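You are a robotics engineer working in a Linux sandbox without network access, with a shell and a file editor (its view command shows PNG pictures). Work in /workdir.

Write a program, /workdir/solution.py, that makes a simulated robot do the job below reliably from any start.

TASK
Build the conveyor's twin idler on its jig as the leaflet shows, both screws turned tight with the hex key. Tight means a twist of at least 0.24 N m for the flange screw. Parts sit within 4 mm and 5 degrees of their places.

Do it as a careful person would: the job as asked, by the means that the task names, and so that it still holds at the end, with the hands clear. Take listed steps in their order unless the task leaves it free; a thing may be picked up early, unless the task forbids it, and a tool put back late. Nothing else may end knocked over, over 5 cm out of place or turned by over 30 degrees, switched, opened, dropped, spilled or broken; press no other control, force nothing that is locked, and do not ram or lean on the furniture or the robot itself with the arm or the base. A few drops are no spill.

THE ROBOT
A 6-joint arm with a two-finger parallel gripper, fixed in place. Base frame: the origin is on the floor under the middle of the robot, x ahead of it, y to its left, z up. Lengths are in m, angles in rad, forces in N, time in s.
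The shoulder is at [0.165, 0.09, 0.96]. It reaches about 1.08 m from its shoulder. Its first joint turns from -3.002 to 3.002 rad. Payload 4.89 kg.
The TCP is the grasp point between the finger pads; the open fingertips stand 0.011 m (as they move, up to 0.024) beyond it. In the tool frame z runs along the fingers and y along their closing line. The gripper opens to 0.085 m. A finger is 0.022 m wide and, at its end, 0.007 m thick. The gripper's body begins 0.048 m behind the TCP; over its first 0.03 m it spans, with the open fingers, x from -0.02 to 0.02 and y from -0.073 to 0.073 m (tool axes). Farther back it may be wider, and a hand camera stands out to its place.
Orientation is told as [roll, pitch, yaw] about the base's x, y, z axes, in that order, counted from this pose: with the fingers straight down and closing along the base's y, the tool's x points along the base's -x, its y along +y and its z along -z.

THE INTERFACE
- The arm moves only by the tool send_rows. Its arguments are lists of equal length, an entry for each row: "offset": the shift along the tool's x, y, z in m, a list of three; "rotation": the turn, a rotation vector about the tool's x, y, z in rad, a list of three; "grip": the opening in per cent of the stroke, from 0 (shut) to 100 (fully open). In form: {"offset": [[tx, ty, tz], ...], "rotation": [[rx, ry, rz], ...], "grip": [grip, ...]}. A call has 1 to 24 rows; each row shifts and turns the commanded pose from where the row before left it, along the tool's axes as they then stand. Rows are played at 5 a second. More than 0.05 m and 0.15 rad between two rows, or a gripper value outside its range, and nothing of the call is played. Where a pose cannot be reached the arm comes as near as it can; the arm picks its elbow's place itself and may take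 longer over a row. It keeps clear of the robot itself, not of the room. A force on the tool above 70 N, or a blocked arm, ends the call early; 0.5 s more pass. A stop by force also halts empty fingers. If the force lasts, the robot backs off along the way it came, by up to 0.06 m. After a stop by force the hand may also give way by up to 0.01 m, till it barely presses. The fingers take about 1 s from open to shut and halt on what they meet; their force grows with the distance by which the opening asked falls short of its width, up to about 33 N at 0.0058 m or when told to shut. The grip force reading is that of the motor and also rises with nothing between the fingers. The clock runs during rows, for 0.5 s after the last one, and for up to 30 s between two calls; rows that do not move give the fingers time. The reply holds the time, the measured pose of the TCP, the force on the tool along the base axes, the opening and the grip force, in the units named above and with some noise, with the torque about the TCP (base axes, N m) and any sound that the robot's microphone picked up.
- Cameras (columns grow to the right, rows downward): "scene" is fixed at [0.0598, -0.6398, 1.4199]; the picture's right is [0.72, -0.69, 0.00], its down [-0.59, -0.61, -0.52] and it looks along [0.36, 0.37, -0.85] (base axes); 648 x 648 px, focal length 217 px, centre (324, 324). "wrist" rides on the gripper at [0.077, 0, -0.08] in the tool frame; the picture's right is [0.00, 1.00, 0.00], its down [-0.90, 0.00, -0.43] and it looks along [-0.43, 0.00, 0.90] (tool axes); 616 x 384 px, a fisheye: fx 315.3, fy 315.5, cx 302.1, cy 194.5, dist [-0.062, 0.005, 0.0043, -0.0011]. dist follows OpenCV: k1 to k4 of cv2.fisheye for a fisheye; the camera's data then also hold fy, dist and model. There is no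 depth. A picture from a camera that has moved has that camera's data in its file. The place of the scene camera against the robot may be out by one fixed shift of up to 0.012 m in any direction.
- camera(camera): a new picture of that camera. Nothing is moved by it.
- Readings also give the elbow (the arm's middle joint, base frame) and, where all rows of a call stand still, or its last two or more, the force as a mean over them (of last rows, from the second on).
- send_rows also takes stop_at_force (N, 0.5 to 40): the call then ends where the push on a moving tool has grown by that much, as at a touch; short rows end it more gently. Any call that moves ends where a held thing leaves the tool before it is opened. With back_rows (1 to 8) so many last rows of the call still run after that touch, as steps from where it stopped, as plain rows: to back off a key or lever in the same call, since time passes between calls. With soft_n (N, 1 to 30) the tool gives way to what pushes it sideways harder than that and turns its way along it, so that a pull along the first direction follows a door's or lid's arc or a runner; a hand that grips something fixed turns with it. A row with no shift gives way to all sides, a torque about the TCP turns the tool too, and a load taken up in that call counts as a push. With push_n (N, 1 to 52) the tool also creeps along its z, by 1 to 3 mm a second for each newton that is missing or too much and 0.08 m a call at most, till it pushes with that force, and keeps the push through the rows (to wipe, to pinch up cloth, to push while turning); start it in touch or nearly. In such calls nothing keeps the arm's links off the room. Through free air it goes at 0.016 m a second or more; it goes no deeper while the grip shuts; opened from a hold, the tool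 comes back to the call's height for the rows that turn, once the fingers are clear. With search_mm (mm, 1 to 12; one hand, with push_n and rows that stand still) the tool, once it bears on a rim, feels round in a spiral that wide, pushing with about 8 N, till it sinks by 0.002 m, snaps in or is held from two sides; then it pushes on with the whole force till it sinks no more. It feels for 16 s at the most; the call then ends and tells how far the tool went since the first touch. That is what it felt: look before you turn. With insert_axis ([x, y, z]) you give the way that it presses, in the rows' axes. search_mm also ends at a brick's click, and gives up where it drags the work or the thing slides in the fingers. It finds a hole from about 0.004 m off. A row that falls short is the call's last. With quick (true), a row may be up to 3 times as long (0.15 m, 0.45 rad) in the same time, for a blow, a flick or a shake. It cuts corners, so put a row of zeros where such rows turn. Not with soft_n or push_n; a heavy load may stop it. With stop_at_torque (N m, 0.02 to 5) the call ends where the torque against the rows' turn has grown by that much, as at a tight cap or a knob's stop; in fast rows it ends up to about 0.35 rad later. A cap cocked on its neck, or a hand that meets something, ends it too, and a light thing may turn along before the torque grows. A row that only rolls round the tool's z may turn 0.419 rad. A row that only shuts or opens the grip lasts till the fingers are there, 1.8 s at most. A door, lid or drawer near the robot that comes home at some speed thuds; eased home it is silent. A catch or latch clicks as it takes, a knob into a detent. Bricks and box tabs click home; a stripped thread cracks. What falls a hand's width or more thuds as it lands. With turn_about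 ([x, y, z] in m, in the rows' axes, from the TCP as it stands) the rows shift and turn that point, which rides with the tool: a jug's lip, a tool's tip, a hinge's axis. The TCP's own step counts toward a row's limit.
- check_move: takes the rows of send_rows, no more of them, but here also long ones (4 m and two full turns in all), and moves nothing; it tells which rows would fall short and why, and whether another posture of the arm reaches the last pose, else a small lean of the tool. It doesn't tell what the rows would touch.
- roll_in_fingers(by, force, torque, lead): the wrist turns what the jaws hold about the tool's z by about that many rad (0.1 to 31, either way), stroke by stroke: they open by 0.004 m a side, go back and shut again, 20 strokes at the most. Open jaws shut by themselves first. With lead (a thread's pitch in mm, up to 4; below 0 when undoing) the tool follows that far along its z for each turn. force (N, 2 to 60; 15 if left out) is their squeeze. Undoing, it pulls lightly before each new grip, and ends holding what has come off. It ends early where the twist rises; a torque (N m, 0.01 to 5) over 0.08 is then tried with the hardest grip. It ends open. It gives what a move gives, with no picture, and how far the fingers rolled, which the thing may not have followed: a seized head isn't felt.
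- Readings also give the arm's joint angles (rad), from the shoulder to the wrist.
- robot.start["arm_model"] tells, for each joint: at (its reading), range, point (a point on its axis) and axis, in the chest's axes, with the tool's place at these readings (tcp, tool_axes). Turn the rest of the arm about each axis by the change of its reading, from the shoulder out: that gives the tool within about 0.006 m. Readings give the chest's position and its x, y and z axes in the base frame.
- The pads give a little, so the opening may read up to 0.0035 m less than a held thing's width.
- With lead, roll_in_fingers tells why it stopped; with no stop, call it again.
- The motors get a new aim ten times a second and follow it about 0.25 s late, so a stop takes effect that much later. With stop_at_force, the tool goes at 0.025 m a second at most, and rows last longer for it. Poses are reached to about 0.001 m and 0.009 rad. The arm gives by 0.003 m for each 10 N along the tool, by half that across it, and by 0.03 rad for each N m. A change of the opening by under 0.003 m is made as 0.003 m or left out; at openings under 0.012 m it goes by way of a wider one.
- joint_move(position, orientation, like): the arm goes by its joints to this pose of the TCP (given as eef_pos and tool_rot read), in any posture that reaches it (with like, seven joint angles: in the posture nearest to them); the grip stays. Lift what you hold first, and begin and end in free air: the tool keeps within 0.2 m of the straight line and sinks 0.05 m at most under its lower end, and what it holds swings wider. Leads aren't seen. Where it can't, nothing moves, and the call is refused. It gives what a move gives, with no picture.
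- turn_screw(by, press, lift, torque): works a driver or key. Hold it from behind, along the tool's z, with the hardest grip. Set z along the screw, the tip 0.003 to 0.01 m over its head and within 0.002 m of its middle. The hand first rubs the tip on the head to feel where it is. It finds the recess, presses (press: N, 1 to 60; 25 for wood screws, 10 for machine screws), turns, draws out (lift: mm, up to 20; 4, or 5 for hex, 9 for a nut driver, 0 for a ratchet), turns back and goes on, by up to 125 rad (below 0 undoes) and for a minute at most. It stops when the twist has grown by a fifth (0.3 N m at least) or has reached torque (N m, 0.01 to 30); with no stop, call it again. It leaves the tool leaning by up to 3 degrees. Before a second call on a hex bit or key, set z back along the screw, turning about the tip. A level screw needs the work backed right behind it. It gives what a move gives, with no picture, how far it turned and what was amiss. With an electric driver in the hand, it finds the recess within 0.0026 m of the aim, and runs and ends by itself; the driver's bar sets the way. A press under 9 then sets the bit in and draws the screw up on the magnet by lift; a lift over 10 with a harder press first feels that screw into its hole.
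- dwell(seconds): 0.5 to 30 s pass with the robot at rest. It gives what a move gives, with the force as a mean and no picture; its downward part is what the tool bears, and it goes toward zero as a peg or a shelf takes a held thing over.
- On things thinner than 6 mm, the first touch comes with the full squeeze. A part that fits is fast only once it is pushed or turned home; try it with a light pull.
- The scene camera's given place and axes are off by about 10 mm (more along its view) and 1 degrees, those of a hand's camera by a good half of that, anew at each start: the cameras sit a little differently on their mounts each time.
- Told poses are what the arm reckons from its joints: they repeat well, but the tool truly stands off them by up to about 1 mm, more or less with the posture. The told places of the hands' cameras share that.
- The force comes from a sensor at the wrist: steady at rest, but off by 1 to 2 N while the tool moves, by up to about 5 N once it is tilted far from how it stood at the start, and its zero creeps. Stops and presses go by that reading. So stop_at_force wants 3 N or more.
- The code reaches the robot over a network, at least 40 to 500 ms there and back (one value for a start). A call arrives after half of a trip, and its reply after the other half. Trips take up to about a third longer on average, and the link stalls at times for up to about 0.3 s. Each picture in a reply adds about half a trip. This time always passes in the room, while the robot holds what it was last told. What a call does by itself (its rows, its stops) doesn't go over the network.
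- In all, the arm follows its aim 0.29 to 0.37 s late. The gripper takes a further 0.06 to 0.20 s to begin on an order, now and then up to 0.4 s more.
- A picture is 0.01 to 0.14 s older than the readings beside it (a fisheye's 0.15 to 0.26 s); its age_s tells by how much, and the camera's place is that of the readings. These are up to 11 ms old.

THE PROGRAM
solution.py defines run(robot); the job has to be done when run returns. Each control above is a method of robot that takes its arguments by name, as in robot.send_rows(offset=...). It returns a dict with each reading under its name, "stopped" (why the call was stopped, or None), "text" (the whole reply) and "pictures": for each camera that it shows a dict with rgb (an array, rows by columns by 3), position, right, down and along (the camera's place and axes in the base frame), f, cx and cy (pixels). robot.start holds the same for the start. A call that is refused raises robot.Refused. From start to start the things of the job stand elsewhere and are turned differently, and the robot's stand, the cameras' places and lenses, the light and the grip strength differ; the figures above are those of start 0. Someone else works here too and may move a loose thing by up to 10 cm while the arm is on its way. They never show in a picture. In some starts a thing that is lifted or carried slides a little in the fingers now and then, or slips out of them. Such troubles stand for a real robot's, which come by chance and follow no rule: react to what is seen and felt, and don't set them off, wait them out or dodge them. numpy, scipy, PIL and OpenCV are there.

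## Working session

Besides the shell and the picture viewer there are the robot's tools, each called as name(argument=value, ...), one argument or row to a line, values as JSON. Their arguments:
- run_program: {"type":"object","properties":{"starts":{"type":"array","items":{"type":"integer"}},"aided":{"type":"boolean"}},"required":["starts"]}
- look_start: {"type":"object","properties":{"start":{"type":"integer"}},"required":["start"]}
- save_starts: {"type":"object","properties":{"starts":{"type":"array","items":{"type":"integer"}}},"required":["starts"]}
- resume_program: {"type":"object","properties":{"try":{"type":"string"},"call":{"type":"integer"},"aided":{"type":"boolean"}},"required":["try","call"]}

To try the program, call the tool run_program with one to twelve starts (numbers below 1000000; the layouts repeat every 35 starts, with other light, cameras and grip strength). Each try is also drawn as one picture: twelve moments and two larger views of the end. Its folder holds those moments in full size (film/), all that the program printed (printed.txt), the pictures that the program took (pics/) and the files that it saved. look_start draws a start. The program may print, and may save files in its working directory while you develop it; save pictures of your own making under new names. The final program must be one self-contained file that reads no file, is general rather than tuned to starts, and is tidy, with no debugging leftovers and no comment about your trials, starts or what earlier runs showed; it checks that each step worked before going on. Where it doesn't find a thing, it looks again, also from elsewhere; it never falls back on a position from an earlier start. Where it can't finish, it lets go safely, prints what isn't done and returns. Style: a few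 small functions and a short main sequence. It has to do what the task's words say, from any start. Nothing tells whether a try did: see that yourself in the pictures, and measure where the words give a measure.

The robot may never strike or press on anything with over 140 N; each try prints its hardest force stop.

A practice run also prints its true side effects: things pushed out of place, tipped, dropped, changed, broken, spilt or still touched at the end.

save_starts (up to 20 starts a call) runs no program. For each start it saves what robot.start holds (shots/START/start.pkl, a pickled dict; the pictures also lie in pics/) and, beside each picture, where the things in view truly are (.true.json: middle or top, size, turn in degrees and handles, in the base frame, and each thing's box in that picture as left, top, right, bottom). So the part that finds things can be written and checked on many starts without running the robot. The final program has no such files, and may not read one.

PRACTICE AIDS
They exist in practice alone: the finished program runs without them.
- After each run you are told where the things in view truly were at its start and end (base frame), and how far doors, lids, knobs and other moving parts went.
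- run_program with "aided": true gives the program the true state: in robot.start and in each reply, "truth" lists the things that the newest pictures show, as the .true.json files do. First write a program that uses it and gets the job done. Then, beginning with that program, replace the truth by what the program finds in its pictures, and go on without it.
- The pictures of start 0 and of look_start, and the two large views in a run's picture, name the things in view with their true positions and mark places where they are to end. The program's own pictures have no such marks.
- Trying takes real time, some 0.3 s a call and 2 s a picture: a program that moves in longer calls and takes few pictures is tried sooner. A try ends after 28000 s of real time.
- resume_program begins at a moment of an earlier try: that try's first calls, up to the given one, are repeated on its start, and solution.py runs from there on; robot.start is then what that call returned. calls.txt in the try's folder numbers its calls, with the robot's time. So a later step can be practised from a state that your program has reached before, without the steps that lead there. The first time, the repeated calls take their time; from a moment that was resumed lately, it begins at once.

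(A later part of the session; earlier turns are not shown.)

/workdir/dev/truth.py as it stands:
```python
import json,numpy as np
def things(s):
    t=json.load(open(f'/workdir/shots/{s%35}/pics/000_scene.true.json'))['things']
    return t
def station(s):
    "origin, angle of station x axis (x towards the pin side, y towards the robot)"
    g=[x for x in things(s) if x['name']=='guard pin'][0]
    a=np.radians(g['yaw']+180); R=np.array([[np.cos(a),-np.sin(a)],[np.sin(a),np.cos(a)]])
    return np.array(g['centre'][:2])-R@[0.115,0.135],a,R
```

```bash
cd /workdir; ls src dev; cat src/a_geom.py src/b_see.py
```

```text
dev:
base.py
calib0.py
comp.py
crop.py
data.py
lib.py
t_cal.py
t_cal2.py
t_comp.py
t_det.py
t_det2.py
t_det3.py
t_dim.py
t_model.py
truth.py
vis.py
wire.py
x1.py
x2.py
x3.py
x4_body.py
x5_body.py

src:
a_geom.py
b_see.py
c_bench.py
"""Builds the conveyor's twin idler on its jig, guided by the hand camera and the wrist force.

Poses are 4 x 4 matrices. Lengths are in m. Places are told in the bench frame: its origin is on the
bench top midway between the jig's shafts, x runs through the shafts, y towards the robot, z up.
"""
from collections import namedtuple

import cv2
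import numpy as np
from scipy.optimize import least_squares
from scipy.spatial.transform import Rotation

# ---------------------------------------------------------------------------------------- geometry

UP = np.array([0.0, 0.0, 1.0])
FINGERS_DOWN = np.diag([-1.0, 1.0, -1.0, 1.0])
RANDOM = np.random.default_rng(0)


def pose(shift=(0, 0, 0), turn=(0, 0, 0)):
    """The pose, or stack of poses, with this shift and rotation vector."""
    shift, turn = np.broadcast_arrays(np.array(shift, float), np.array(turn, float))
    result = np.tile(np.eye(4), shift.shape[:-1] + (1, 1))
    result[..., :3, :3] = Rotation.from_rotvec(turn.copy()).as_matrix()
    result[..., :3, 3] = shift
    return result


def apply(frame, points):
    return points @ np.swapaxes(frame[..., :3, :3], -1, -2) + frame[..., None, :3, 3]


def inverse(frame):
    return np.linalg.inv(frame)


def length(vectors):
    return np.linalg.norm(vectors, axis=-1)


def unit(vectors):
    return vectors / (length(vectors)[..., None] + 1e-12)


def wrap(angle):
    return (angle + np.pi) % (2 * np.pi) - np.pi


def turn_of(frame):
    return Rotation.from_matrix(frame[:3, :3]).as_rotvec()


def tilt_of(frame):
    """The angle between the frame's z axis and the vertical line."""
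    return np.arccos(min(1.0, abs(frame[2, 2])))


def swing(start, end):
    """The shortest rotation vector that takes one direction to another."""
    axis = np.cross(start, end)
    return unit(axis) * np.arctan2(length(axis), np.dot(start, end))


def upright(position, yaw):
    """The tool pose with the fingers straight down."""
    return pose(position, yaw * UP) @ FINGERS_DOWN


def box(x, y, z):
    """A box from its spans, as its low and its high corner."""
    return np.array([x, y, z], float).T


def box_points(corners, spacing):
    """Points over the faces of a box."""
    counts = np.ceil((corners[1] - corners[0]) / spacing).astype(int) + 1
    axes = [np.linspace(low, high, count) for low, high, count in zip(*corners, counts)]
    points = np.stack(np.meshgrid(*axes), -1).reshape(-1, 3)
    return points[np.isclose(points[:, None], corners).any((1, 2))]


def tip_reach(width):
    """How far the fingertips stand beyond the TCP at this opening."""
    return np.interp(width, [0.012, 0.025, 0.038, 0.051, 0.068, 0.085], [0.024, 0.0237, 0.0226, 0.0205, 0.0165, 0.011])


def finger_boxes(width):
    """Both fingers and their links at this opening, in the tool frame."""
    inner, tip = width / 2, tip_reach(width)
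    spans = [(0.011, (inner, inner + 0.008), (tip - 0.008, tip)),
             (0.011, (inner, inner + 0.011), (tip - 0.022, tip - 0.008)),
             (0.011, (inner, inner + 0.015), (tip - 0.038, tip - 0.022)),
             (0.020, (inner, inner + 0.032), (-0.048, tip - 0.038)),
             (0.020, (0.0, 0.073), (-0.1, -0.048))]
    return [box((-x, x), sorted(side * np.array(y)), z) for x, y, z in spans for side in (1, -1)]


# ------------------------------------------------------------------------------------------ seeing

class Camera:
    """The hand camera: its lens, and its mount in the tool frame."""

    def __init__(self, picture, tool):
        self.focal = np.array([picture["f"], picture["fy"]])
        self.centre = np.array([picture["cx"], picture["cy"]])
        self.dist = np.array(picture["dist"], float)
        told = np.eye(4)
        told[:3] = np.transpose([picture[name] for name in ("right", "down", "along", "position")])
        self.mount = inverse(tool) @ told

    def pixels(self, points):
        radius = np.hypot(points[..., 0], points[..., 1]) + 1e-9
        angle = np.minimum(np.arctan2(radius, points[..., 2]), 1.5)
        bent = angle * np.polyval(np.r_[self.dist[::-1], 1].astype(points.dtype), angle * angle)
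        return (points[..., :2] * (bent / radius)[..., None] * self.focal + self.centre).astype(np.float32)

    def rays(self, pixels):
        plane = ((np.reshape(pixels, (-1, 1, 2)) - self.centre) / self.focal).astype(float)
        plane = cv2.fisheye.undistortPoints(plane, np.eye(3), self.dist)[:, 0]
        return unit(np.c_[plane, np.ones(len(plane))])


class View:
    """A picture as layers of tone and colour; they are NaN where the fingers or the lens rim hide the room."""

    def __init__(self, camera, rgb, tool, width):
        self.camera, self.tool = camera, tool
        rows, columns = np.indices(rgb.shape[:2])
        hidden = (np.hypot(columns - camera.centre[0], rows - camera.centre[1]) > camera.focal[0]).astype(np.uint8)
        for corners in finger_boxes(width):
            outline = camera.pixels(apply(inverse(camera.mount), box_points(corners, 0.005)))
            cv2.fillConvexPoly(hidden, cv2.convexHull(outline.astype(np.int32)), 1)
        red, green, blue = np.where(hidden > 0, np.nan, np.moveaxis(rgb, 2, 0)).astype(np.float32)
        grey = (red + green + blue) / 3
        self.layers = {"tone": grey / np.nanpercentile(grey, 70),
                       "blue": (blue - red) / (grey + 30),
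                       "yellow": (np.minimum(red, green) - blue - abs(red - green)) / (grey + 30),
                       "orange": (red - green) / (grey + 30) * (green > blue + 10)}

    @property
    def frame(self):
        return self.tool @ self.camera.mount

    def pixels(self, points):
        return self.camera.pixels(apply(inverse(self.frame).astype(np.float32), points.astype(np.float32)))

    def rays(self, pixels):
        return self.camera.rays(pixels) @ self.frame[:3, :3].T

    def sample(self, layer, points):
        """The layer's values at a two-dimensional array of points."""
        return cv2.remap(self.layers[layer], self.pixels(points), None, cv2.INTER_LINEAR, borderValue=np.nan)

    def worth(self, points):
        """How well the view shows level faces at these points: near and from above is best."""
        sight = self.frame[:3, 3] - points
        return (sight[..., 2] / length(sight)) ** 2 * (0.3 / length(sight)) ** 2


def level_grid(height, spacing):
    """Points over the working area of the bench, at one height."""
    x, y = np.meshgrid(np.arange(-0.5, 0.38, spacing), np.arange(-0.33, 0.23, spacing))
    return np.stack([x, y, np.full_like(x, height)], -1)


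def meet(origins, directions, groups, weights):
    """The point where each group of rays meets, and by how much each ray misses it, as an angle."""
    across = np.eye(3) - directions[:, :, None] * directions[:, None]
    matrix, vector = np.zeros((groups.max() + 1, 3, 3)), np.zeros((groups.max() + 1, 3, 1))
    np.add.at(matrix, groups, across * weights[:, None, None])
    np.add.at(vector, groups, across @ origins[:, :, None] * weights[:, None, None])
    points = np.linalg.solve(matrix + 1e-12 * np.eye(3), vector)[..., 0]
    return points, (across @ unit(points[groups] - origins)[:, :, None])[..., 0]


def track_corners(views):
    """Corners on the bench as (view, pixel) lists, each followed through several views."""
    spacing = 0.0008
    grid = level_grid(0.008, spacing)
    maps, masks, tracks = [], [], []
    for view in views:
        tone = view.sample("tone", grid)
        masks.append(cv2.erode((np.isfinite(tone) & (view.worth(grid) > 0.25)).astype(np.uint8), np.ones((21, 21))))
        tone = np.log(np.nan_to_num(tone, nan=1) + 0.15)
        maps.append(np.clip(128 + 130 * (tone - cv2.GaussianBlur(tone, (0, 0), 9)), 0, 255).astype(np.uint8))
    for i in range(len(views)):
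        corners = cv2.goodFeaturesToTrack(maps[i], 60, 0.03, 12, mask=masks[i] * (grid[..., 1] > -0.16), blockSize=7)
        if corners is None:
            continue
        found = [[] for _ in corners]
        for j, view in enumerate(views):
            there, ok, change = cv2.calcOpticalFlowPyrLK(maps[i], maps[j], corners, None, winSize=(17, 17), maxLevel=2)
            back = cv2.calcOpticalFlowPyrLK(maps[j], maps[i], there, None, winSize=(17, 17), maxLevel=2)[0]
            clear = cv2.remap(masks[j], there, None, cv2.INTER_NEAREST)
            pixels = view.pixels(grid[0, 0] + spacing * np.c_[there[:, 0], np.zeros(len(there))])
            for k in np.flatnonzero((ok > 0) & (clear > 0) & (change < 14) & (length(back - corners) < 0.5)):
                found[k].append((j, pixels[k]))
        tracks += [track for track in found if len(track) >= 3]
    return tracks


def calibrate(camera, views):
    """Corrects the camera's mount so that the views agree on the corners that they share."""
    tracks = track_corners(views)
    if len(tracks) < 30:
        return False
    groups = np.array([k for k, track in enumerate(tracks) for _ in track])
    tools = np.array([views[j].tool for track in tracks for j, _ in track])
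    rays = camera.rays([pixel for track in tracks for _, pixel in track])

    def misses(change, weights):
        frames = tools @ (camera.mount @ pose(change[:3], change[3:]))
        return meet(frames[:, :3, 3], (frames[:, :3, :3] @ rays[:, :, None])[..., 0], groups, weights)[1]

    change, weights = np.zeros(6), np.ones(len(groups))
    for tolerance in np.geomspace(0.01, 0.0012, 8):
        weights = 1 / (1 + (length(misses(change, weights)) / tolerance) ** 2)
        change = least_squares(lambda c: (misses(c, weights) * np.sqrt(weights)[:, None]).ravel(), change,
                               x_scale=0.005, gtol=1e-14, max_nfev=3).x
    camera.mount = camera.mount @ pose(change[:3], change[3:])
    return np.median(length(misses(np.zeros(6), weights))) < 0.003


def circle(radius, x=0.0, y=0.0, count=24):
    """An outline: rows of a point's x and y and of its outward normal."""
    angles = np.linspace(0, 2 * np.pi, count, endpoint=False)
    normals = np.c_[np.cos(angles), np.sin(angles)]
    return np.c_[radius * normals + [x, y], normals]


def rectangle(corners, count=16):
    middle, half = corners[:, :2].mean(0), (corners[1, :2] - corners[0, :2]) / 2
    along = np.linspace(-0.9, 0.9, count)[:, None]
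    return np.vstack([np.c_[middle + half * (normal + along * normal[::-1]), np.tile(normal, (count, 1))]
                      for normal in np.array([[1, 0], [0, 1], [-1, 0], [0, -1]])])


def edges(outline, z, near, far):
    """An outline at height z, with the step in the picture that is expected inwards across it.

    The step is given for the side that faces the camera and for the side that faces away.
    """
    zero = np.zeros(len(outline))
    return np.c_[outline[:, :2], zero + z, outline[:, 2:], zero, zero + near, zero + far]


def silhouette(outline, bottom, top, step):
    return np.vstack([edges(outline, bottom, step, 0), edges(outline, top, 0, step)])


def match(model, layer, views, frames, blur):
    """How well the views show the model's edges at each of these poses, from -1 to 1."""
    total, weight = 0.0, 1e-9
    points, normals = apply(frames, model[:, :3]), model[:, 3:6] @ np.swapaxes(frames[:, :3, :3], 1, 2)
    for view in views:
        facing = (unit(view.frame[:3, 3] - points.mean(0)) * normals.mean(0)).sum(-1)
        expected = model[:, 7] + (model[:, 6] - model[:, 7]) * np.clip(0.5 + 4 * facing, 0, 1)
        step = view.sample(layer, points - blur * normals) - view.sample(layer, points + blur * normals)
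        expected = expected * view.worth(points.mean(0)) * (np.isfinite(step).mean(0) > 0.5)
        total += np.nan_to_num(step / (0.15 + abs(step))) @ expected
        weight += abs(expected).sum()
    return total / weight


def fit(model, layer, views, frame, spread, blur=0.002, rounds=14):
    """Shifts and turns a pose, by about `spread` along and round its axes, to where the model matches best."""
    mean, covariance = np.zeros(6), np.diag(np.square(spread))
    for blur in np.geomspace(blur, 0.0009, rounds):
        steps = RANDOM.multivariate_normal(mean, covariance, 100)
        best = steps[np.argsort(-match(model, layer, views, frame @ pose(steps[:, :3], steps[:, 3:]), blur))[:14]]
        covariance = 0.25 * covariance + 0.75 * (best - mean).T @ (best - mean) / len(best)
        mean = best.mean(0)
    frame = frame @ pose(mean[:3], mean[3:])
    return frame, match(model, layer, views, frame[None], 0.0013)[0]
```

```bash
cd /workdir; cat src/c_bench.py; cat dev/lib.py dev/data.py dev/base.py
```

```text
# ------------------------------------------------------------------------------- the bench and its parts

BORE = 0.0074
SHAFTS = (-0.036, 0.036)
SEAT, SHAFT_TOP = 0.018, 0.115
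SCREWS = np.array([[-0.14, 0.12, 0.044], [-0.18, 0.12, 0.044]])  # the tops of screws, key and pin in their holders
KEY = np.array([-0.23, 0.12, 0.109])
PIN = np.array([0.115, 0.135, 0.108])
PLATES = [box((-0.2595, -0.1105), (0.096, 0.144), (0, 0.006)),
          box((-0.299, -0.101), (-0.0665, 0.0665), (0, 0.006)),
          box((0.0995, 0.2805), (-0.1005, 0.1005), (0, 0.006)),
          box((-0.0755, 0.0755), (-0.046, 0.046), (0, 0.006)),
          box((-0.0555, 0.0555), (-0.02, 0.02), (0.006, SEAT))]
BENCH_EDGES = np.vstack([silhouette(rectangle(plate), *plate[:, 2], -1) for plate in PLATES])

Kind = namedtuple("Kind", "name radius height layer model")  # a part's frame is in the middle of its top face


def block_edges():
    lobes = np.vstack([circle(0.021, x) for x in SHAFTS])
    lobes = lobes[(abs(lobes[:, 0]) > 0.036) | (abs(lobes[:, 1]) > 0.013)]
    waist = rectangle(box((-0.016, 0.016), (-0.0112, 0.0112), (0, 0)), 5)
    races = [edges(circle(0.0158, x), 0, -1, -1) for x in SHAFTS]
    return np.vstack([silhouette(np.vstack([lobes, waist[waist[:, 2] == 0]]), -0.014, 0, 1), *races])


BLOCK = Kind("bearing block", 0.021, 0.014, "blue", block_edges())
PULLEY = Kind("pulley", 0.0175, 0.013, "tone",
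              np.vstack([edges(circle(BORE), 0, -1, -1), edges(circle(0.0175), 0, 1, 0.5)]))
LONG = Kind("long spacer", 0.012, 0.02, "tone",
            np.vstack([edges(circle(BORE), 0, -1, -1), edges(circle(0.012), 0, 1, 1)]))
SHORT = Kind("short spacer", 0.012, 0.009, "tone",
             np.vstack([silhouette(circle(0.012), -0.009, 0, -1), edges(circle(0.012), 0, 0.3, 0),
                        edges(circle(BORE), 0, 0, -0.3)]))


def best_views(views, point, count=6):
    worths = [view.worth(point) * np.isfinite(view.sample("tone", point + 0.02 * PROBES)).mean() ** 3 for view in views]
    return [views[i] for i in np.argsort(worths)[::-1][:count] if worths[i] > 0.15 * max(worths)]


PROBES = edges(circle(1, count=8), 0, 0, 0)[None, :, :3]


def blended(views, layer, height, spacing=0.0015):
    """The bench from straight above, for what lies at this height."""
    grid = level_grid(height, spacing)
    values = np.array([view.sample(layer, grid) for view in views])
    weights = np.array([view.worth(grid) ** 2 for view in views]) * np.isfinite(values)
    return grid, ((np.nan_to_num(values) * weights).sum(0) / (weights.sum(0) + 1e-9)).astype(np.float32)


def peaks(response, least):
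    rows, columns = np.nonzero((response > least) & (response >= cv2.dilate(response, np.ones((11, 11)))))
    return sorted(zip(rows, columns), key=lambda at: -response[at])


def ring_guesses(views):
    """Where something round is darker than all that is about it: a bore, or a black spacer."""
    for kinds, heights, inner, outer in (((PULLEY, LONG), (0.014, 0.02, 0.026, 0.033), 3, 6.7),
                                         ((SHORT,), (0.006, 0.012, 0.02), 6, 11)):
        grids, responses = [], []
        for height in heights:
            grid, tone = blended(views, "tone", height)
            tone = np.log(cv2.GaussianBlur(tone, (0, 0), 0.8) + 0.1)
            steps = [np.roll(tone, np.rint(outer * way).astype(int), (0, 1))
                     - np.roll(tone, np.rint(inner * way).astype(int), (0, 1)) for way in circle(1, count=12)[:, :2]]
            grids.append(grid)
            responses.append(np.sort(steps, 0)[:6].mean(0))
        level = np.argmax(responses, 0)
        for at in peaks(np.max(responses, 0), 0.06):
            yield kinds, pose(grids[level[at]][at])


def block_guesses(views):
    grid, blue = blended(views, "blue", 0.016)
    x, y = np.meshgrid(*[np.arange(-44, 45) * 0.0015] * 2)
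    angles, responses = np.linspace(0, np.pi, 24, endpoint=False), []
    for angle in angles:
        along, across = abs(x * np.cos(angle) + y * np.sin(angle)), abs(y * np.cos(angle) - x * np.sin(angle))
        off_axis = np.hypot(along - SHAFTS[1], across)
        outside = np.minimum(off_axis - BLOCK.radius, np.maximum(along - SHAFTS[1], across - 0.011))
        body = (outside < 0) & (off_axis > 0.015)
        rest = (outside < 0.008) & ~body
        responses.append(cv2.filter2D(blue, -1, body / body.sum() - rest / rest.sum()))
    for at in peaks(np.max(responses, 0), 0.15)[:10]:
        yield (BLOCK,), pose(grid[at], angles[np.argmax([response[at] for response in responses])] * UP)


def locate(kind, views, guess):
    spread = [0.003, 0.003, 0.005, 0.12, 0.08, 0.08] if kind is BLOCK else [0.002, 0.002, 0.004, 0.2, 0.2, 0]
    return fit(kind.model, kind.layer, best_views(views, guess[:3, 3]), guess, spread, 0.0025)

import sys,glob; sys.path.insert(0,'/workdir/dev')
for f in sorted(glob.glob('/workdir/src/*.py')): exec(compile(open(f).read(),f,'exec'))
from data import *
import time
def T_of(pR):
    T=np.eye(4); T[:3,3],T[:3,:3]=pR; return T
def true_bench(s):
    O,a,_=station(s); return pose([*O,0.72],a*UP)
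def load(s,bench=None):
    L=log(s); cam=Camera(L[0]['pictures']['wrist'],T_of(L[0]['tool'])); B=np.eye(4) if bench is None else inverse(bench)
    V=[View(cam,r['pictures']['wrist']['rgb'],B@T_of(r['tool']),r['width']) for r in L]
    for v,r in zip(V,L): v.rgb=r['pictures']['wrist']['rgb']
    return cam,V
def save(fn,im): cv2.imwrite('/workdir/pics/'+fn,np.ascontiguousarray(im[...,::-1]))
def sheet(ims,fn,c=3):
    h=max(i.shape[0] for i in ims); w=max(i.shape[1] for i in ims); r=(len(ims)+c-1)//c; A=np.zeros((h*r,w*c,3),np.uint8)
    for i,x in enumerate(ims): A[i//c*h:i//c*h+x.shape[0],i%c*w:i%c*w+x.shape[1]]=x
    save(fn,A)
def overlay(v,pts,centre,half,k,col=(255,0,0)):
    u0,v0=np.round(v.pixels(np.array([centre]))[0]).astype(int)-half
    im=cv2.warpAffine(v.rgb,np.array([[k,0,-k*u0],[0,k,-k*v0]],float),(2*half*k,2*half*k),flags=cv2.INTER_CUBIC)
    for u in (v.pixels(pts)-[u0,v0])*k:
        if abs(u).max()<5000: cv2.circle(im,(int(round(u[0])),int(round(u[1]))),1,col,-1)
    return im
def loadc(s,fitted=False):
    m,F=pickle.load(open(f'/workdir/cache/cal{s}.pkl','rb')); B=true_bench(s)@(F if fitted else np.eye(4))
    cam,V=load(s,B); cam.mount=m; return cam,V[2:]
import sys,glob,pickle,json; sys.path.insert(0,'/workdir/dev')
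import numpy as np
from truth import station
def log(s):
    f=[x for x in glob.glob(f'/workdir/runs/01[234]_start{s}/log.pkl')][0]
    return pickle.load(open(f,'rb'))
def truth(s):
    "all things seen in any picture of the survey"
    out=[]
    for r in log(s):
        for t in r['truth']:
            if not any(o['name']==t['name'] and np.linalg.norm(np.array(o['centre'])-t['centre'])<0.005 for o in out): out.append(t)
    return out
import numpy as np, pickle
from scipy.spatial.transform import Rotation as Rot
DOWN=np.diag([-1.,1.,-1.]); UP=np.array([0,0,1.])
def turn(v): return Rot.from_rotvec(v).as_matrix()
def wrap(a): return (a+np.pi)%(2*np.pi)-np.pi
def rot_of(rpy): return Rot.from_euler('xyz',rpy).as_matrix()@DOWN
def rpy_of(R): return Rot.from_matrix(R@DOWN).as_euler('xyz')
def down(yaw,tilt=0.,roll=0.): return rot_of([roll,tilt,yaw])
def arm_joints(p,R):
    w=p-0.242*R[:,2]-[0.06,0,0.96]
    q1=np.arctan2(w[1],w[0])-np.arcsin(min(1,0.134/np.hypot(w[0],w[1])))
    side=np.array([-np.sin(q1),np.cos(q1),0]); out=np.cross(R[:,2],side); out/=np.linalg.norm(out)
    return q1,np.linalg.norm(w-0.1*out-0.134*side),np.arctan2(out@R[:,1],-out@R[:,0])
def split(p,R):
    axis=np.cross(-UP,R[:,2]); s=np.linalg.norm(axis)
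    lean=axis/(s+1e-12)*np.arctan2(s,-R[2,2])
    F=turn(-lean)@R@DOWN; yaw=np.arctan2(F[1,0],F[0,0])
    q1,_,q7=arm_joints(p,R)
    return q1-q7+wrap(yaw-q1+q7),lean
class Arm:
    verbose=False
    def __init__(s,robot):
        s.r=robot; s.grip=100.; s.log=[]; s.note(robot.start)
    def note(s,r):
        s.last=r; s.p=np.array(r['eef_pos'],float); s.R=rot_of(r['tool_rot']); return r
    def go(s,p=None,R=None,grip=None,step=0.045,astep=0.14,hold=1,**kw):
        p=s.p if p is None else np.array(p,float); R=s.R if R is None else R
        if grip is not None: s.grip=grip
        assert arm_joints(p,R)[1]<0.815 and abs(arm_joints(p,R)[2])<2.9,arm_joints(p,R)
        y0,l0=split(s.p,s.R); y1,l1=split(p,R)
        n=int(max(1,np.ceil(np.linalg.norm(p-s.p)/step),np.ceil(np.hypot(y1-y0,np.linalg.norm(l1-l0))/astep)))
        off=[];rot=[];Rc=s.R
        for i in range(1,n+1):
            Rn=turn(l0+(l1-l0)*i/n)@down(y0+(y1-y0)*i/n)
            off.append((Rc.T@(p-s.p)/n).tolist()); rot.append(Rot.from_matrix(Rc.T@Rn).as_rotvec().tolist()); Rc=Rn
        off+=[[0,0,0]]*hold; rot+=[[0,0,0]]*hold
        for k in range(0,len(off),24):
            s.note(s.r.send_rows(offset=off[k:k+24],rotation=rot[k:k+24],grip=[s.grip]*len(off[k:k+24]),**kw))
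            if s.last['stopped']: break
        if s.verbose: print('go',np.round(p,4),'err',np.round(1000*(s.p-p),1),np.round(Rot.from_matrix(s.R@R.T).as_rotvec(),3),s.last['wrist_force'],s.last['width'],(s.last['stopped'] or '')[:60])
        if s.last['stopped'] and not kw: raise RuntimeError('hit')
        return s.last
    def pic(s,name='wrist'):
        r=s.r.camera(camera=name); r['tool']=(s.p,s.R); r['width']=s.last['width']; s.log.append(r); return r
    def look(s,cam,yaw,tilt):
        R=down(yaw,tilt); s.go(np.array(cam)-R@np.array([0.077,0,-0.08]),R,hold=2); return s.pic()
    def aim(s,target,dist,yaw,tilt):
        along=down(yaw,tilt)@np.array([-0.4308,0,0.9024])
        return s.look(np.array(target)-along*dist,yaw,tilt)
```

```bash
cd /workdir; cat dev/x1.py dev/x3.py dev/x4_body.py dev/truth.py; cat dev/t_det.py dev/t_det2.py; ls runs | head -80; ls pics | head -50
```

```text
import numpy as np, pickle
from scipy.spatial.transform import Rotation as Rot
DOWN=np.diag([-1.,1.,-1.]); UP=np.array([0,0,1.])
def turn(v): return Rot.from_rotvec(v).as_matrix()
def wrap(a): return (a+np.pi)%(2*np.pi)-np.pi
def rot_of(rpy): return Rot.from_euler('xyz',rpy).as_matrix()@DOWN
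def rpy_of(R): return Rot.from_matrix(R@DOWN).as_euler('xyz')
def down(yaw,tilt=0.,roll=0.): return rot_of([roll,tilt,yaw])
def arm_joints(p,R):
    w=p-0.242*R[:,2]-[0.06,0,0.96]
    q1=np.arctan2(w[1],w[0])-np.arcsin(min(1,0.134/np.hypot(w[0],w[1])))
    side=np.array([-np.sin(q1),np.cos(q1),0]); out=np.cross(R[:,2],side); out/=np.linalg.norm(out)
    return q1,np.linalg.norm(w-0.1*out-0.134*side),np.arctan2(out@R[:,1],-out@R[:,0])
def split(p,R):
    axis=np.cross(-UP,R[:,2]); s=np.linalg.norm(axis)
    lean=axis/(s+1e-12)*np.arctan2(s,-R[2,2])
    F=turn(-lean)@R@DOWN; yaw=np.arctan2(F[1,0],F[0,0])
    q1,_,q7=arm_joints(p,R)
    return q1-q7+wrap(yaw-q1+q7),lean
class Arm:
    def __init__(s,robot):
        s.r=robot; s.grip=100.; s.log=[]; s.note(robot.start)
    def note(s,r):
        s.last=r; s.p=np.array(r['eef_pos'],float); s.R=rot_of(r['tool_rot']); return r
    def go(s,p=None,R=None,grip=None,step=0.045,astep=0.14,hold=1,**kw):
        p=s.p if p is None else np.array(p,float); R=s.R if R is None else R
        if grip is not None: s.grip=grip
        assert arm_joints(p,R)[1]<0.815 and abs(arm_joints(p,R)[2])<2.9,arm_joints(p,R)
        y0,l0=split(s.p,s.R); y1,l1=split(p,R)
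        n=int(max(1,np.ceil(np.linalg.norm(p-s.p)/step),np.ceil(np.hypot(y1-y0,np.linalg.norm(l1-l0))/astep)))
        off=[];rot=[];Rc=s.R
        for i in range(1,n+1):
            Rn=turn(l0+(l1-l0)*i/n)@down(y0+(y1-y0)*i/n)
            off.append((Rc.T@(p-s.p)/n).tolist()); rot.append(Rot.from_matrix(Rc.T@Rn).as_rotvec().tolist()); Rc=Rn
        off+=[[0,0,0]]*hold; rot+=[[0,0,0]]*hold
        for k in range(0,len(off),24):
            s.note(s.r.send_rows(offset=off[k:k+24],rotation=rot[k:k+24],grip=[s.grip]*len(off[k:k+24]),**kw))
            if s.last['stopped']: break
        print('go',np.round(p,4),'err',np.round(1000*(s.p-p),1),np.round(Rot.from_matrix(s.R@R.T).as_rotvec(),3),s.last['wrist_force'],s.last['width'],(s.last['stopped'] or '')[:60])
        if s.last['stopped'] and not kw: raise RuntimeError('hit')
        return s.last
    def pic(s,name='wrist'):
        r=s.r.camera(camera=name); r['tool']=(s.p,s.R); r['width']=s.last['width']; s.log.append(r); return r
    def look(s,cam,yaw,tilt):
        R=down(yaw,tilt); s.go(np.array(cam)-R@np.array([0.077,0,-0.08]),R,hold=2); return s.pic()
    def aim(s,target,dist,yaw,tilt):
        along=down(yaw,tilt)@np.array([-0.4308,0,0.9024])
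        return s.look(np.array(target)-along*dist,yaw,tilt)
def run(robot):
    a=Arm(robot)
    try: work(a,robot)
    finally: pickle.dump(a.log,open('log.pkl','wb'))
O=np.array([0.325,-0.537,0.72]); Y=-np.pi/2
def show(a,name):
    r=a.pic()
    for t in r.get('truth',[]):
        if np.linalg.norm(np.array(t['centre'][:2])-a.p[:2])<0.06: print('   truth',t)
def pick(a,c,yaw,w):
    a.go([a.p[0],a.p[1],0.90]); a.go([c[0],c[1],0.90],down(yaw),grip=(w+0.014)/0.085*100)
    a.go([c[0],c[1],0.78]); show(a,'pre'); a.go([c[0],c[1],c[2]+0.0245]); a.go(grip=0,hold=0); print(a.last['text'])
    a.go([c[0],c[1],0.90]); show(a,'held')
def probe(a,d,f=5):
    p=a.p.copy(); a.go(p+d,step=0.0005,stop_at_force=f,hold=0); r=a.note(a.r.dwell(seconds=0.5)); print('PROBE',d,np.round((a.p-O)*1000,1),r['mean force'],r['torque']); a.go(p)
def work(a,robot):
    a.go([0.3,-0.5,1.0],down(Y))
    pick(a,[0.329,-0.414,0.72],np.radians(-89),0.024)
    a.go(O+[0,0,0.18],down(0)); a.go(O+[0,0,0.147]); show(a,'over')
    a.go(O+[0,0,0.12],step=0.002,stop_at_force=6,hold=0); print(a.last['text']); show(a,'in')
    if not a.last['stopped']:
        for d in ([1,0,0],[-1,0,0],[0,1,0],[0,-1,0]): probe(a,np.array(d)*0.004)
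        a.go(O+[0,0,0.04],step=0.004,stop_at_force=8,hold=0); print(a.last['text']); show(a,'low'); a.pic('scene')
        a.go(grip=42,hold=0); print(a.last['text'])
        a.go(O+[0,0,0.18]); show(a,'left')
        pick(a,[0.582,-0.393,0.72],Y,0.035)
        S=O+[0.0365,0,0]
        a.go(S+[0,0,0.18],down(-np.pi/4-np.pi/2)); a.go(S+[0,0,0.147]); show(a,'over')
        a.go(S+[0,0,0.12],step=0.002,stop_at_force=6,hold=0); print(a.last['text']); show(a,'in')
        if not a.last['stopped']:
            for d in ([1,0,0],[-1,0,0],[0,1,0],[0,-1,0]): probe(a,np.array(d)*0.004)
            a.go(S+[0,0,0.04],step=0.004,stop_at_force=8,hold=0); print(a.last['text']); show(a,'low'); a.pic('scene')
            a.go(grip=52,hold=0); print(a.last['text'])
            a.go(S+[0,0,0.18]); show(a,'left')
import numpy as np, pickle
from scipy.spatial.transform import Rotation as Rot
DOWN=np.diag([-1.,1.,-1.]); UP=np.array([0,0,1.])
def turn(v): return Rot.from_rotvec(v).as_matrix()
def wrap(a): return (a+np.pi)%(2*np.pi)-np.pi
def rot_of(rpy): return Rot.from_euler('xyz',rpy).as_matrix()@DOWN
def rpy_of(R): return Rot.from_matrix(R@DOWN).as_euler('xyz')
def down(yaw,tilt=0.,roll=0.): return rot_of([roll,tilt,yaw])
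def arm_joints(p,R):
    w=p-0.242*R[:,2]-[0.06,0,0.96]
    q1=np.arctan2(w[1],w[0])-np.arcsin(min(1,0.134/np.hypot(w[0],w[1])))
    side=np.array([-np.sin(q1),np.cos(q1),0]); out=np.cross(R[:,2],side); out/=np.linalg.norm(out)
    return q1,np.linalg.norm(w-0.1*out-0.134*side),np.arctan2(out@R[:,1],-out@R[:,0])
def split(p,R):
    axis=np.cross(-UP,R[:,2]); s=np.linalg.norm(axis)
    lean=axis/(s+1e-12)*np.arctan2(s,-R[2,2])
    F=turn(-lean)@R@DOWN; yaw=np.arctan2(F[1,0],F[0,0])
    q1,_,q7=arm_joints(p,R)
    return q1-q7+wrap(yaw-q1+q7),lean
class Arm:
    def __init__(s,robot):
        s.r=robot; s.grip=100.; s.log=[]; s.note(robot.start)
    def note(s,r):
        s.last=r; s.p=np.array(r['eef_pos'],float); s.R=rot_of(r['tool_rot']); return r
    def go(s,p=None,R=None,grip=None,step=0.045,astep=0.14,hold=1,**kw):
        p=s.p if p is None else np.array(p,float); R=s.R if R is None else R
        if grip is not None: s.grip=grip
        assert arm_joints(p,R)[1]<0.815 and abs(arm_joints(p,R)[2])<2.9,arm_joints(p,R)
        y0,l0=split(s.p,s.R); y1,l1=split(p,R)
        n=int(max(1,np.ceil(np.linalg.norm(p-s.p)/step),np.ceil(np.hypot(y1-y0,np.linalg.norm(l1-l0))/astep)))
        off=[];rot=[];Rc=s.R
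        for i in range(1,n+1):
            Rn=turn(l0+(l1-l0)*i/n)@down(y0+(y1-y0)*i/n)
            off.append((Rc.T@(p-s.p)/n).tolist()); rot.append(Rot.from_matrix(Rc.T@Rn).as_rotvec().tolist()); Rc=Rn
        off+=[[0,0,0]]*hold; rot+=[[0,0,0]]*hold
        for k in range(0,len(off),24):
            s.note(s.r.send_rows(offset=off[k:k+24],rotation=rot[k:k+24],grip=[s.grip]*len(off[k:k+24]),**kw))
            if s.last['stopped']: break
        print('go',np.round(p,4),'err',np.round(1000*(s.p-p),1),np.round(Rot.from_matrix(s.R@R.T).as_rotvec(),3),s.last['wrist_force'],s.last['width'],(s.last['stopped'] or '')[:60])
        if s.last['stopped'] and not kw: raise RuntimeError('hit')
        return s.last
    def pic(s,name='wrist'):
        r=s.r.camera(camera=name); r['tool']=(s.p,s.R); r['width']=s.last['width']; s.log.append(r); return r
    def look(s,cam,yaw,tilt):
        R=down(yaw,tilt); s.go(np.array(cam)-R@np.array([0.077,0,-0.08]),R,hold=2); return s.pic()
    def aim(s,target,dist,yaw,tilt):
        along=down(yaw,tilt)@np.array([-0.4308,0,0.9024])
        return s.look(np.array(target)-along*dist,yaw,tilt)
def run(robot):
    a=Arm(robot); a.grip=0
    try: work(a,robot)
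    finally: pickle.dump(a.log,open('log.pkl','wb'))
O=np.array([0.325,-0.5375,0.72]); Y=-np.pi/2
def show(a,name):
    r=a.pic()
    for t in r.get('truth',[]):
        if np.linalg.norm(np.array(t['centre'][:2])-a.p[:2])<0.03: print('   truth',name,t['name'],t['centre'],t['yaw'],t['tilt'],t['foot_top_z'])
def brief(r):
    print('   |',' | '.join(l for l in r['text'].split('\n') if not l.startswith(('chest','elbow','joint'))))
def roll(a,by,step,**kw):
    n=int(np.ceil(abs(by)/step-1e-6))
    r=a.note(a.r.send_rows(offset=[[0,0,0]]*n,rotation=[[0,0,by/n]]*n,grip=[a.grip]*n,**kw)); brief(r); return r
def work(a,robot):
    S=O+[-0.036,0,0]
    a.note(robot.dwell(seconds=0.5))
    q1=arm_joints(a.p,a.R)[0]; y0=q1+2.65
    a.go(S+[0,0,0.243],down(y0))
    a.go(S+[0,0,0.22],step=0.002,stop_at_force=4,hold=0); brief(a.last)
    for i in range(8):
        r=roll(a,5.236,0.403 if i<5 else 0.22,push_n=6,stop_at_torque=0.12)
        if i in (0,4) or r['stopped']: show(a,'turned')
        if r['stopped']: break
        z=a.p[2]
        a.go(a.p+[0,0,0.009],hold=0); roll(a,-5.236,0.403)
        a.go([S[0],S[1],z],down(y0),step=0.002,stop_at_force=5,hold=0)
    roll(a,-0.15,0.1)
    for i in range(22):
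        r=a.note(robot.send_rows(offset=[[0,0,0]]*3,rotation=[[0,0,0.04],[0,0,0],[0,0,0]],grip=[0]*3)); print(r['tool_rot'],r['torque'],r['wrist_force'],r['width'],r.get('sound'), r['stopped'])
        if i%5==0: show(a,'t')
def run(robot):
    a=Arm(robot)
    try: work(a,robot)
    finally: pickle.dump(a.log,open('log.pkl','wb'))
def work(a,robot):
    g=[x for x in robot.start['truth'] if x['name']=='guard pin'][0]
    ang=np.radians(g['yaw']+180); S=turn([0,0,ang]); O=np.array([*g['centre'][:2],0.72])-S@[0.115,0.135,0]
    for az in (np.arctan2(a.p[1],a.p[0]-0.06),np.arctan2(O[1],O[0]-0.06)):
        a.go([0.06+0.5*np.cos(az),0.5*np.sin(az),1.12],down(az),hold=2); a.pic()
    k=0
    for j,y in enumerate((0.12,-0.02,-0.16)):
        for x in (-0.35,-0.19,-0.03,0.13,0.29)[::1-2*(j%2)]:
            t=O+S@[x,y,0]; az=np.arctan2(t[1],t[0]-0.06); k+=1
            side=np.array([np.sin(az),-np.cos(az),0])
            yaw=az+(0.7 if k%2 else -0.7); D=0.22
            for lean in np.arange((-0.25,0,0.3)[j],0.9,0.05):
                R=turn(side*lean)@down(yaw); p=t-R[:,2]*D
                if arm_joints(p,R)[1]<0.80: break
            a.go(p,R,hold=2); a.pic()
import json,numpy as np
def things(s):
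    t=json.load(open(f'/workdir/shots/{s%35}/pics/000_scene.true.json'))['things']
    return t
def station(s):
    "origin, angle of station x axis (x towards the pin side, y towards the robot)"
    g=[x for x in things(s) if x['name']=='guard pin'][0]
    a=np.radians(g['yaw']+180); R=np.array([[np.cos(a),-np.sin(a)],[np.sin(a),np.cos(a)]])
    return np.array(g['centre'][:2])-R@[0.115,0.135],a,R
from lib import *
NAME={'bearing block':BLOCK,'belt pulley':PULLEY,'long spacer':LONG,'short spacer':SHORT}
for s in range(int(sys.argv[1]),35,int(sys.argv[2])):
    cam,V=loadc(s); t=time.time(); G=list(ring_guesses(V))+list(block_guesses(V)); t1=time.time()
    R=[(k.name,g,*locate(k,V,g)) for kinds,g in G for k in kinds]
    print(s,len(G),round(t1-t,1),round(time.time()-t1,1),flush=True)
    pickle.dump(R,open(f'/workdir/cache/det{s}.pkl','wb'))
from lib import *
NAME={'bearing block':BLOCK,'belt pulley':PULLEY,'long spacer':LONG,'short spacer':SHORT}
good={k.name:[] for k in NAME.values()}; bad={k.name:[] for k in NAME.values()}
for s in range(35):
    R=pickle.load(open(f'/workdir/cache/det{s}.pkl','rb')); B=inverse(true_bench(s)); T=[(NAME[t['name']],apply(B,np.array([t['centre']]))[0],t['tilt']) for t in truth(s) if t['name'] in NAME]
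    assert len(T)==12
    mid=lambda k,F:F[:3,3]-F[:3,2]*k.height/2
    for k,c,tilt in T:
        m=[(sc,F) for n,g,F,sc in R if n==k.name and length(mid(k,F)-c)<0.012]
        if not m: print('MISS',s,k.name,c.round(3),tilt); continue
        sc,F=max(m,key=lambda x:x[0]); good[k.name].append([sc,*(mid(k,F)-c)*1000,np.degrees(tilt_of(F))-tilt,s,tilt,*c[:2]])
    for n,g,F,sc in R:
        k=[k for k in NAME.values() if k.name==n][0]
        if not any(kk is k and length(mid(k,F)-c)<0.012 for kk,c,_ in T):
            near=min(T,key=lambda t:length(t[1]-F[:3,3])); bad[n].append((round(sc,2).item(),s,F[:3,3].round(3).tolist(),round(np.degrees(tilt_of(F))),near[0].name[:5] if length(near[1]-F[:3,3])<0.05 else ''))
np.set_printoptions(suppress=True,linewidth=150)
for n in good:
    A=np.array(good[n]); print(n,len(A),'score pct',np.percentile(A[:,0],[0,5,50,100]).round(2),'mean',A[:,1:5].mean(0).round(2),'sd',A[:,1:5].std(0).round(2))
    print(A[np.argsort(A[:,0])[:3]].round(2)); print(A[np.argsort(-abs(A[:,1:5]/[1,1,1,3]).max(1))[:3]].round(2))
    print('  bad',len(bad[n]),sorted(bad[n],reverse=True)[:int(sys.argv[1])])
002_start1
004_start18
005_start18
006_start18
007_start18
008_start18
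009_start18
010_start18
011_start18
012_start0
012_start1
012_start10
012_start11
012_start2
012_start3
012_start4
012_start5
012_start6
012_start7
012_start8
012_start9
013_start12
013_start13
013_start14
013_start15
013_start16
013_start17
013_start18
013_start19
013_start20
013_start21
013_start22
013_start23
014_start24
014_start25
014_start26
014_start27
014_start28
014_start29
014_start30
014_start31
014_start32
014_start33
014_start34
015_start18
015_start53
comp.png
crop.png
crop1.png
look.png
```

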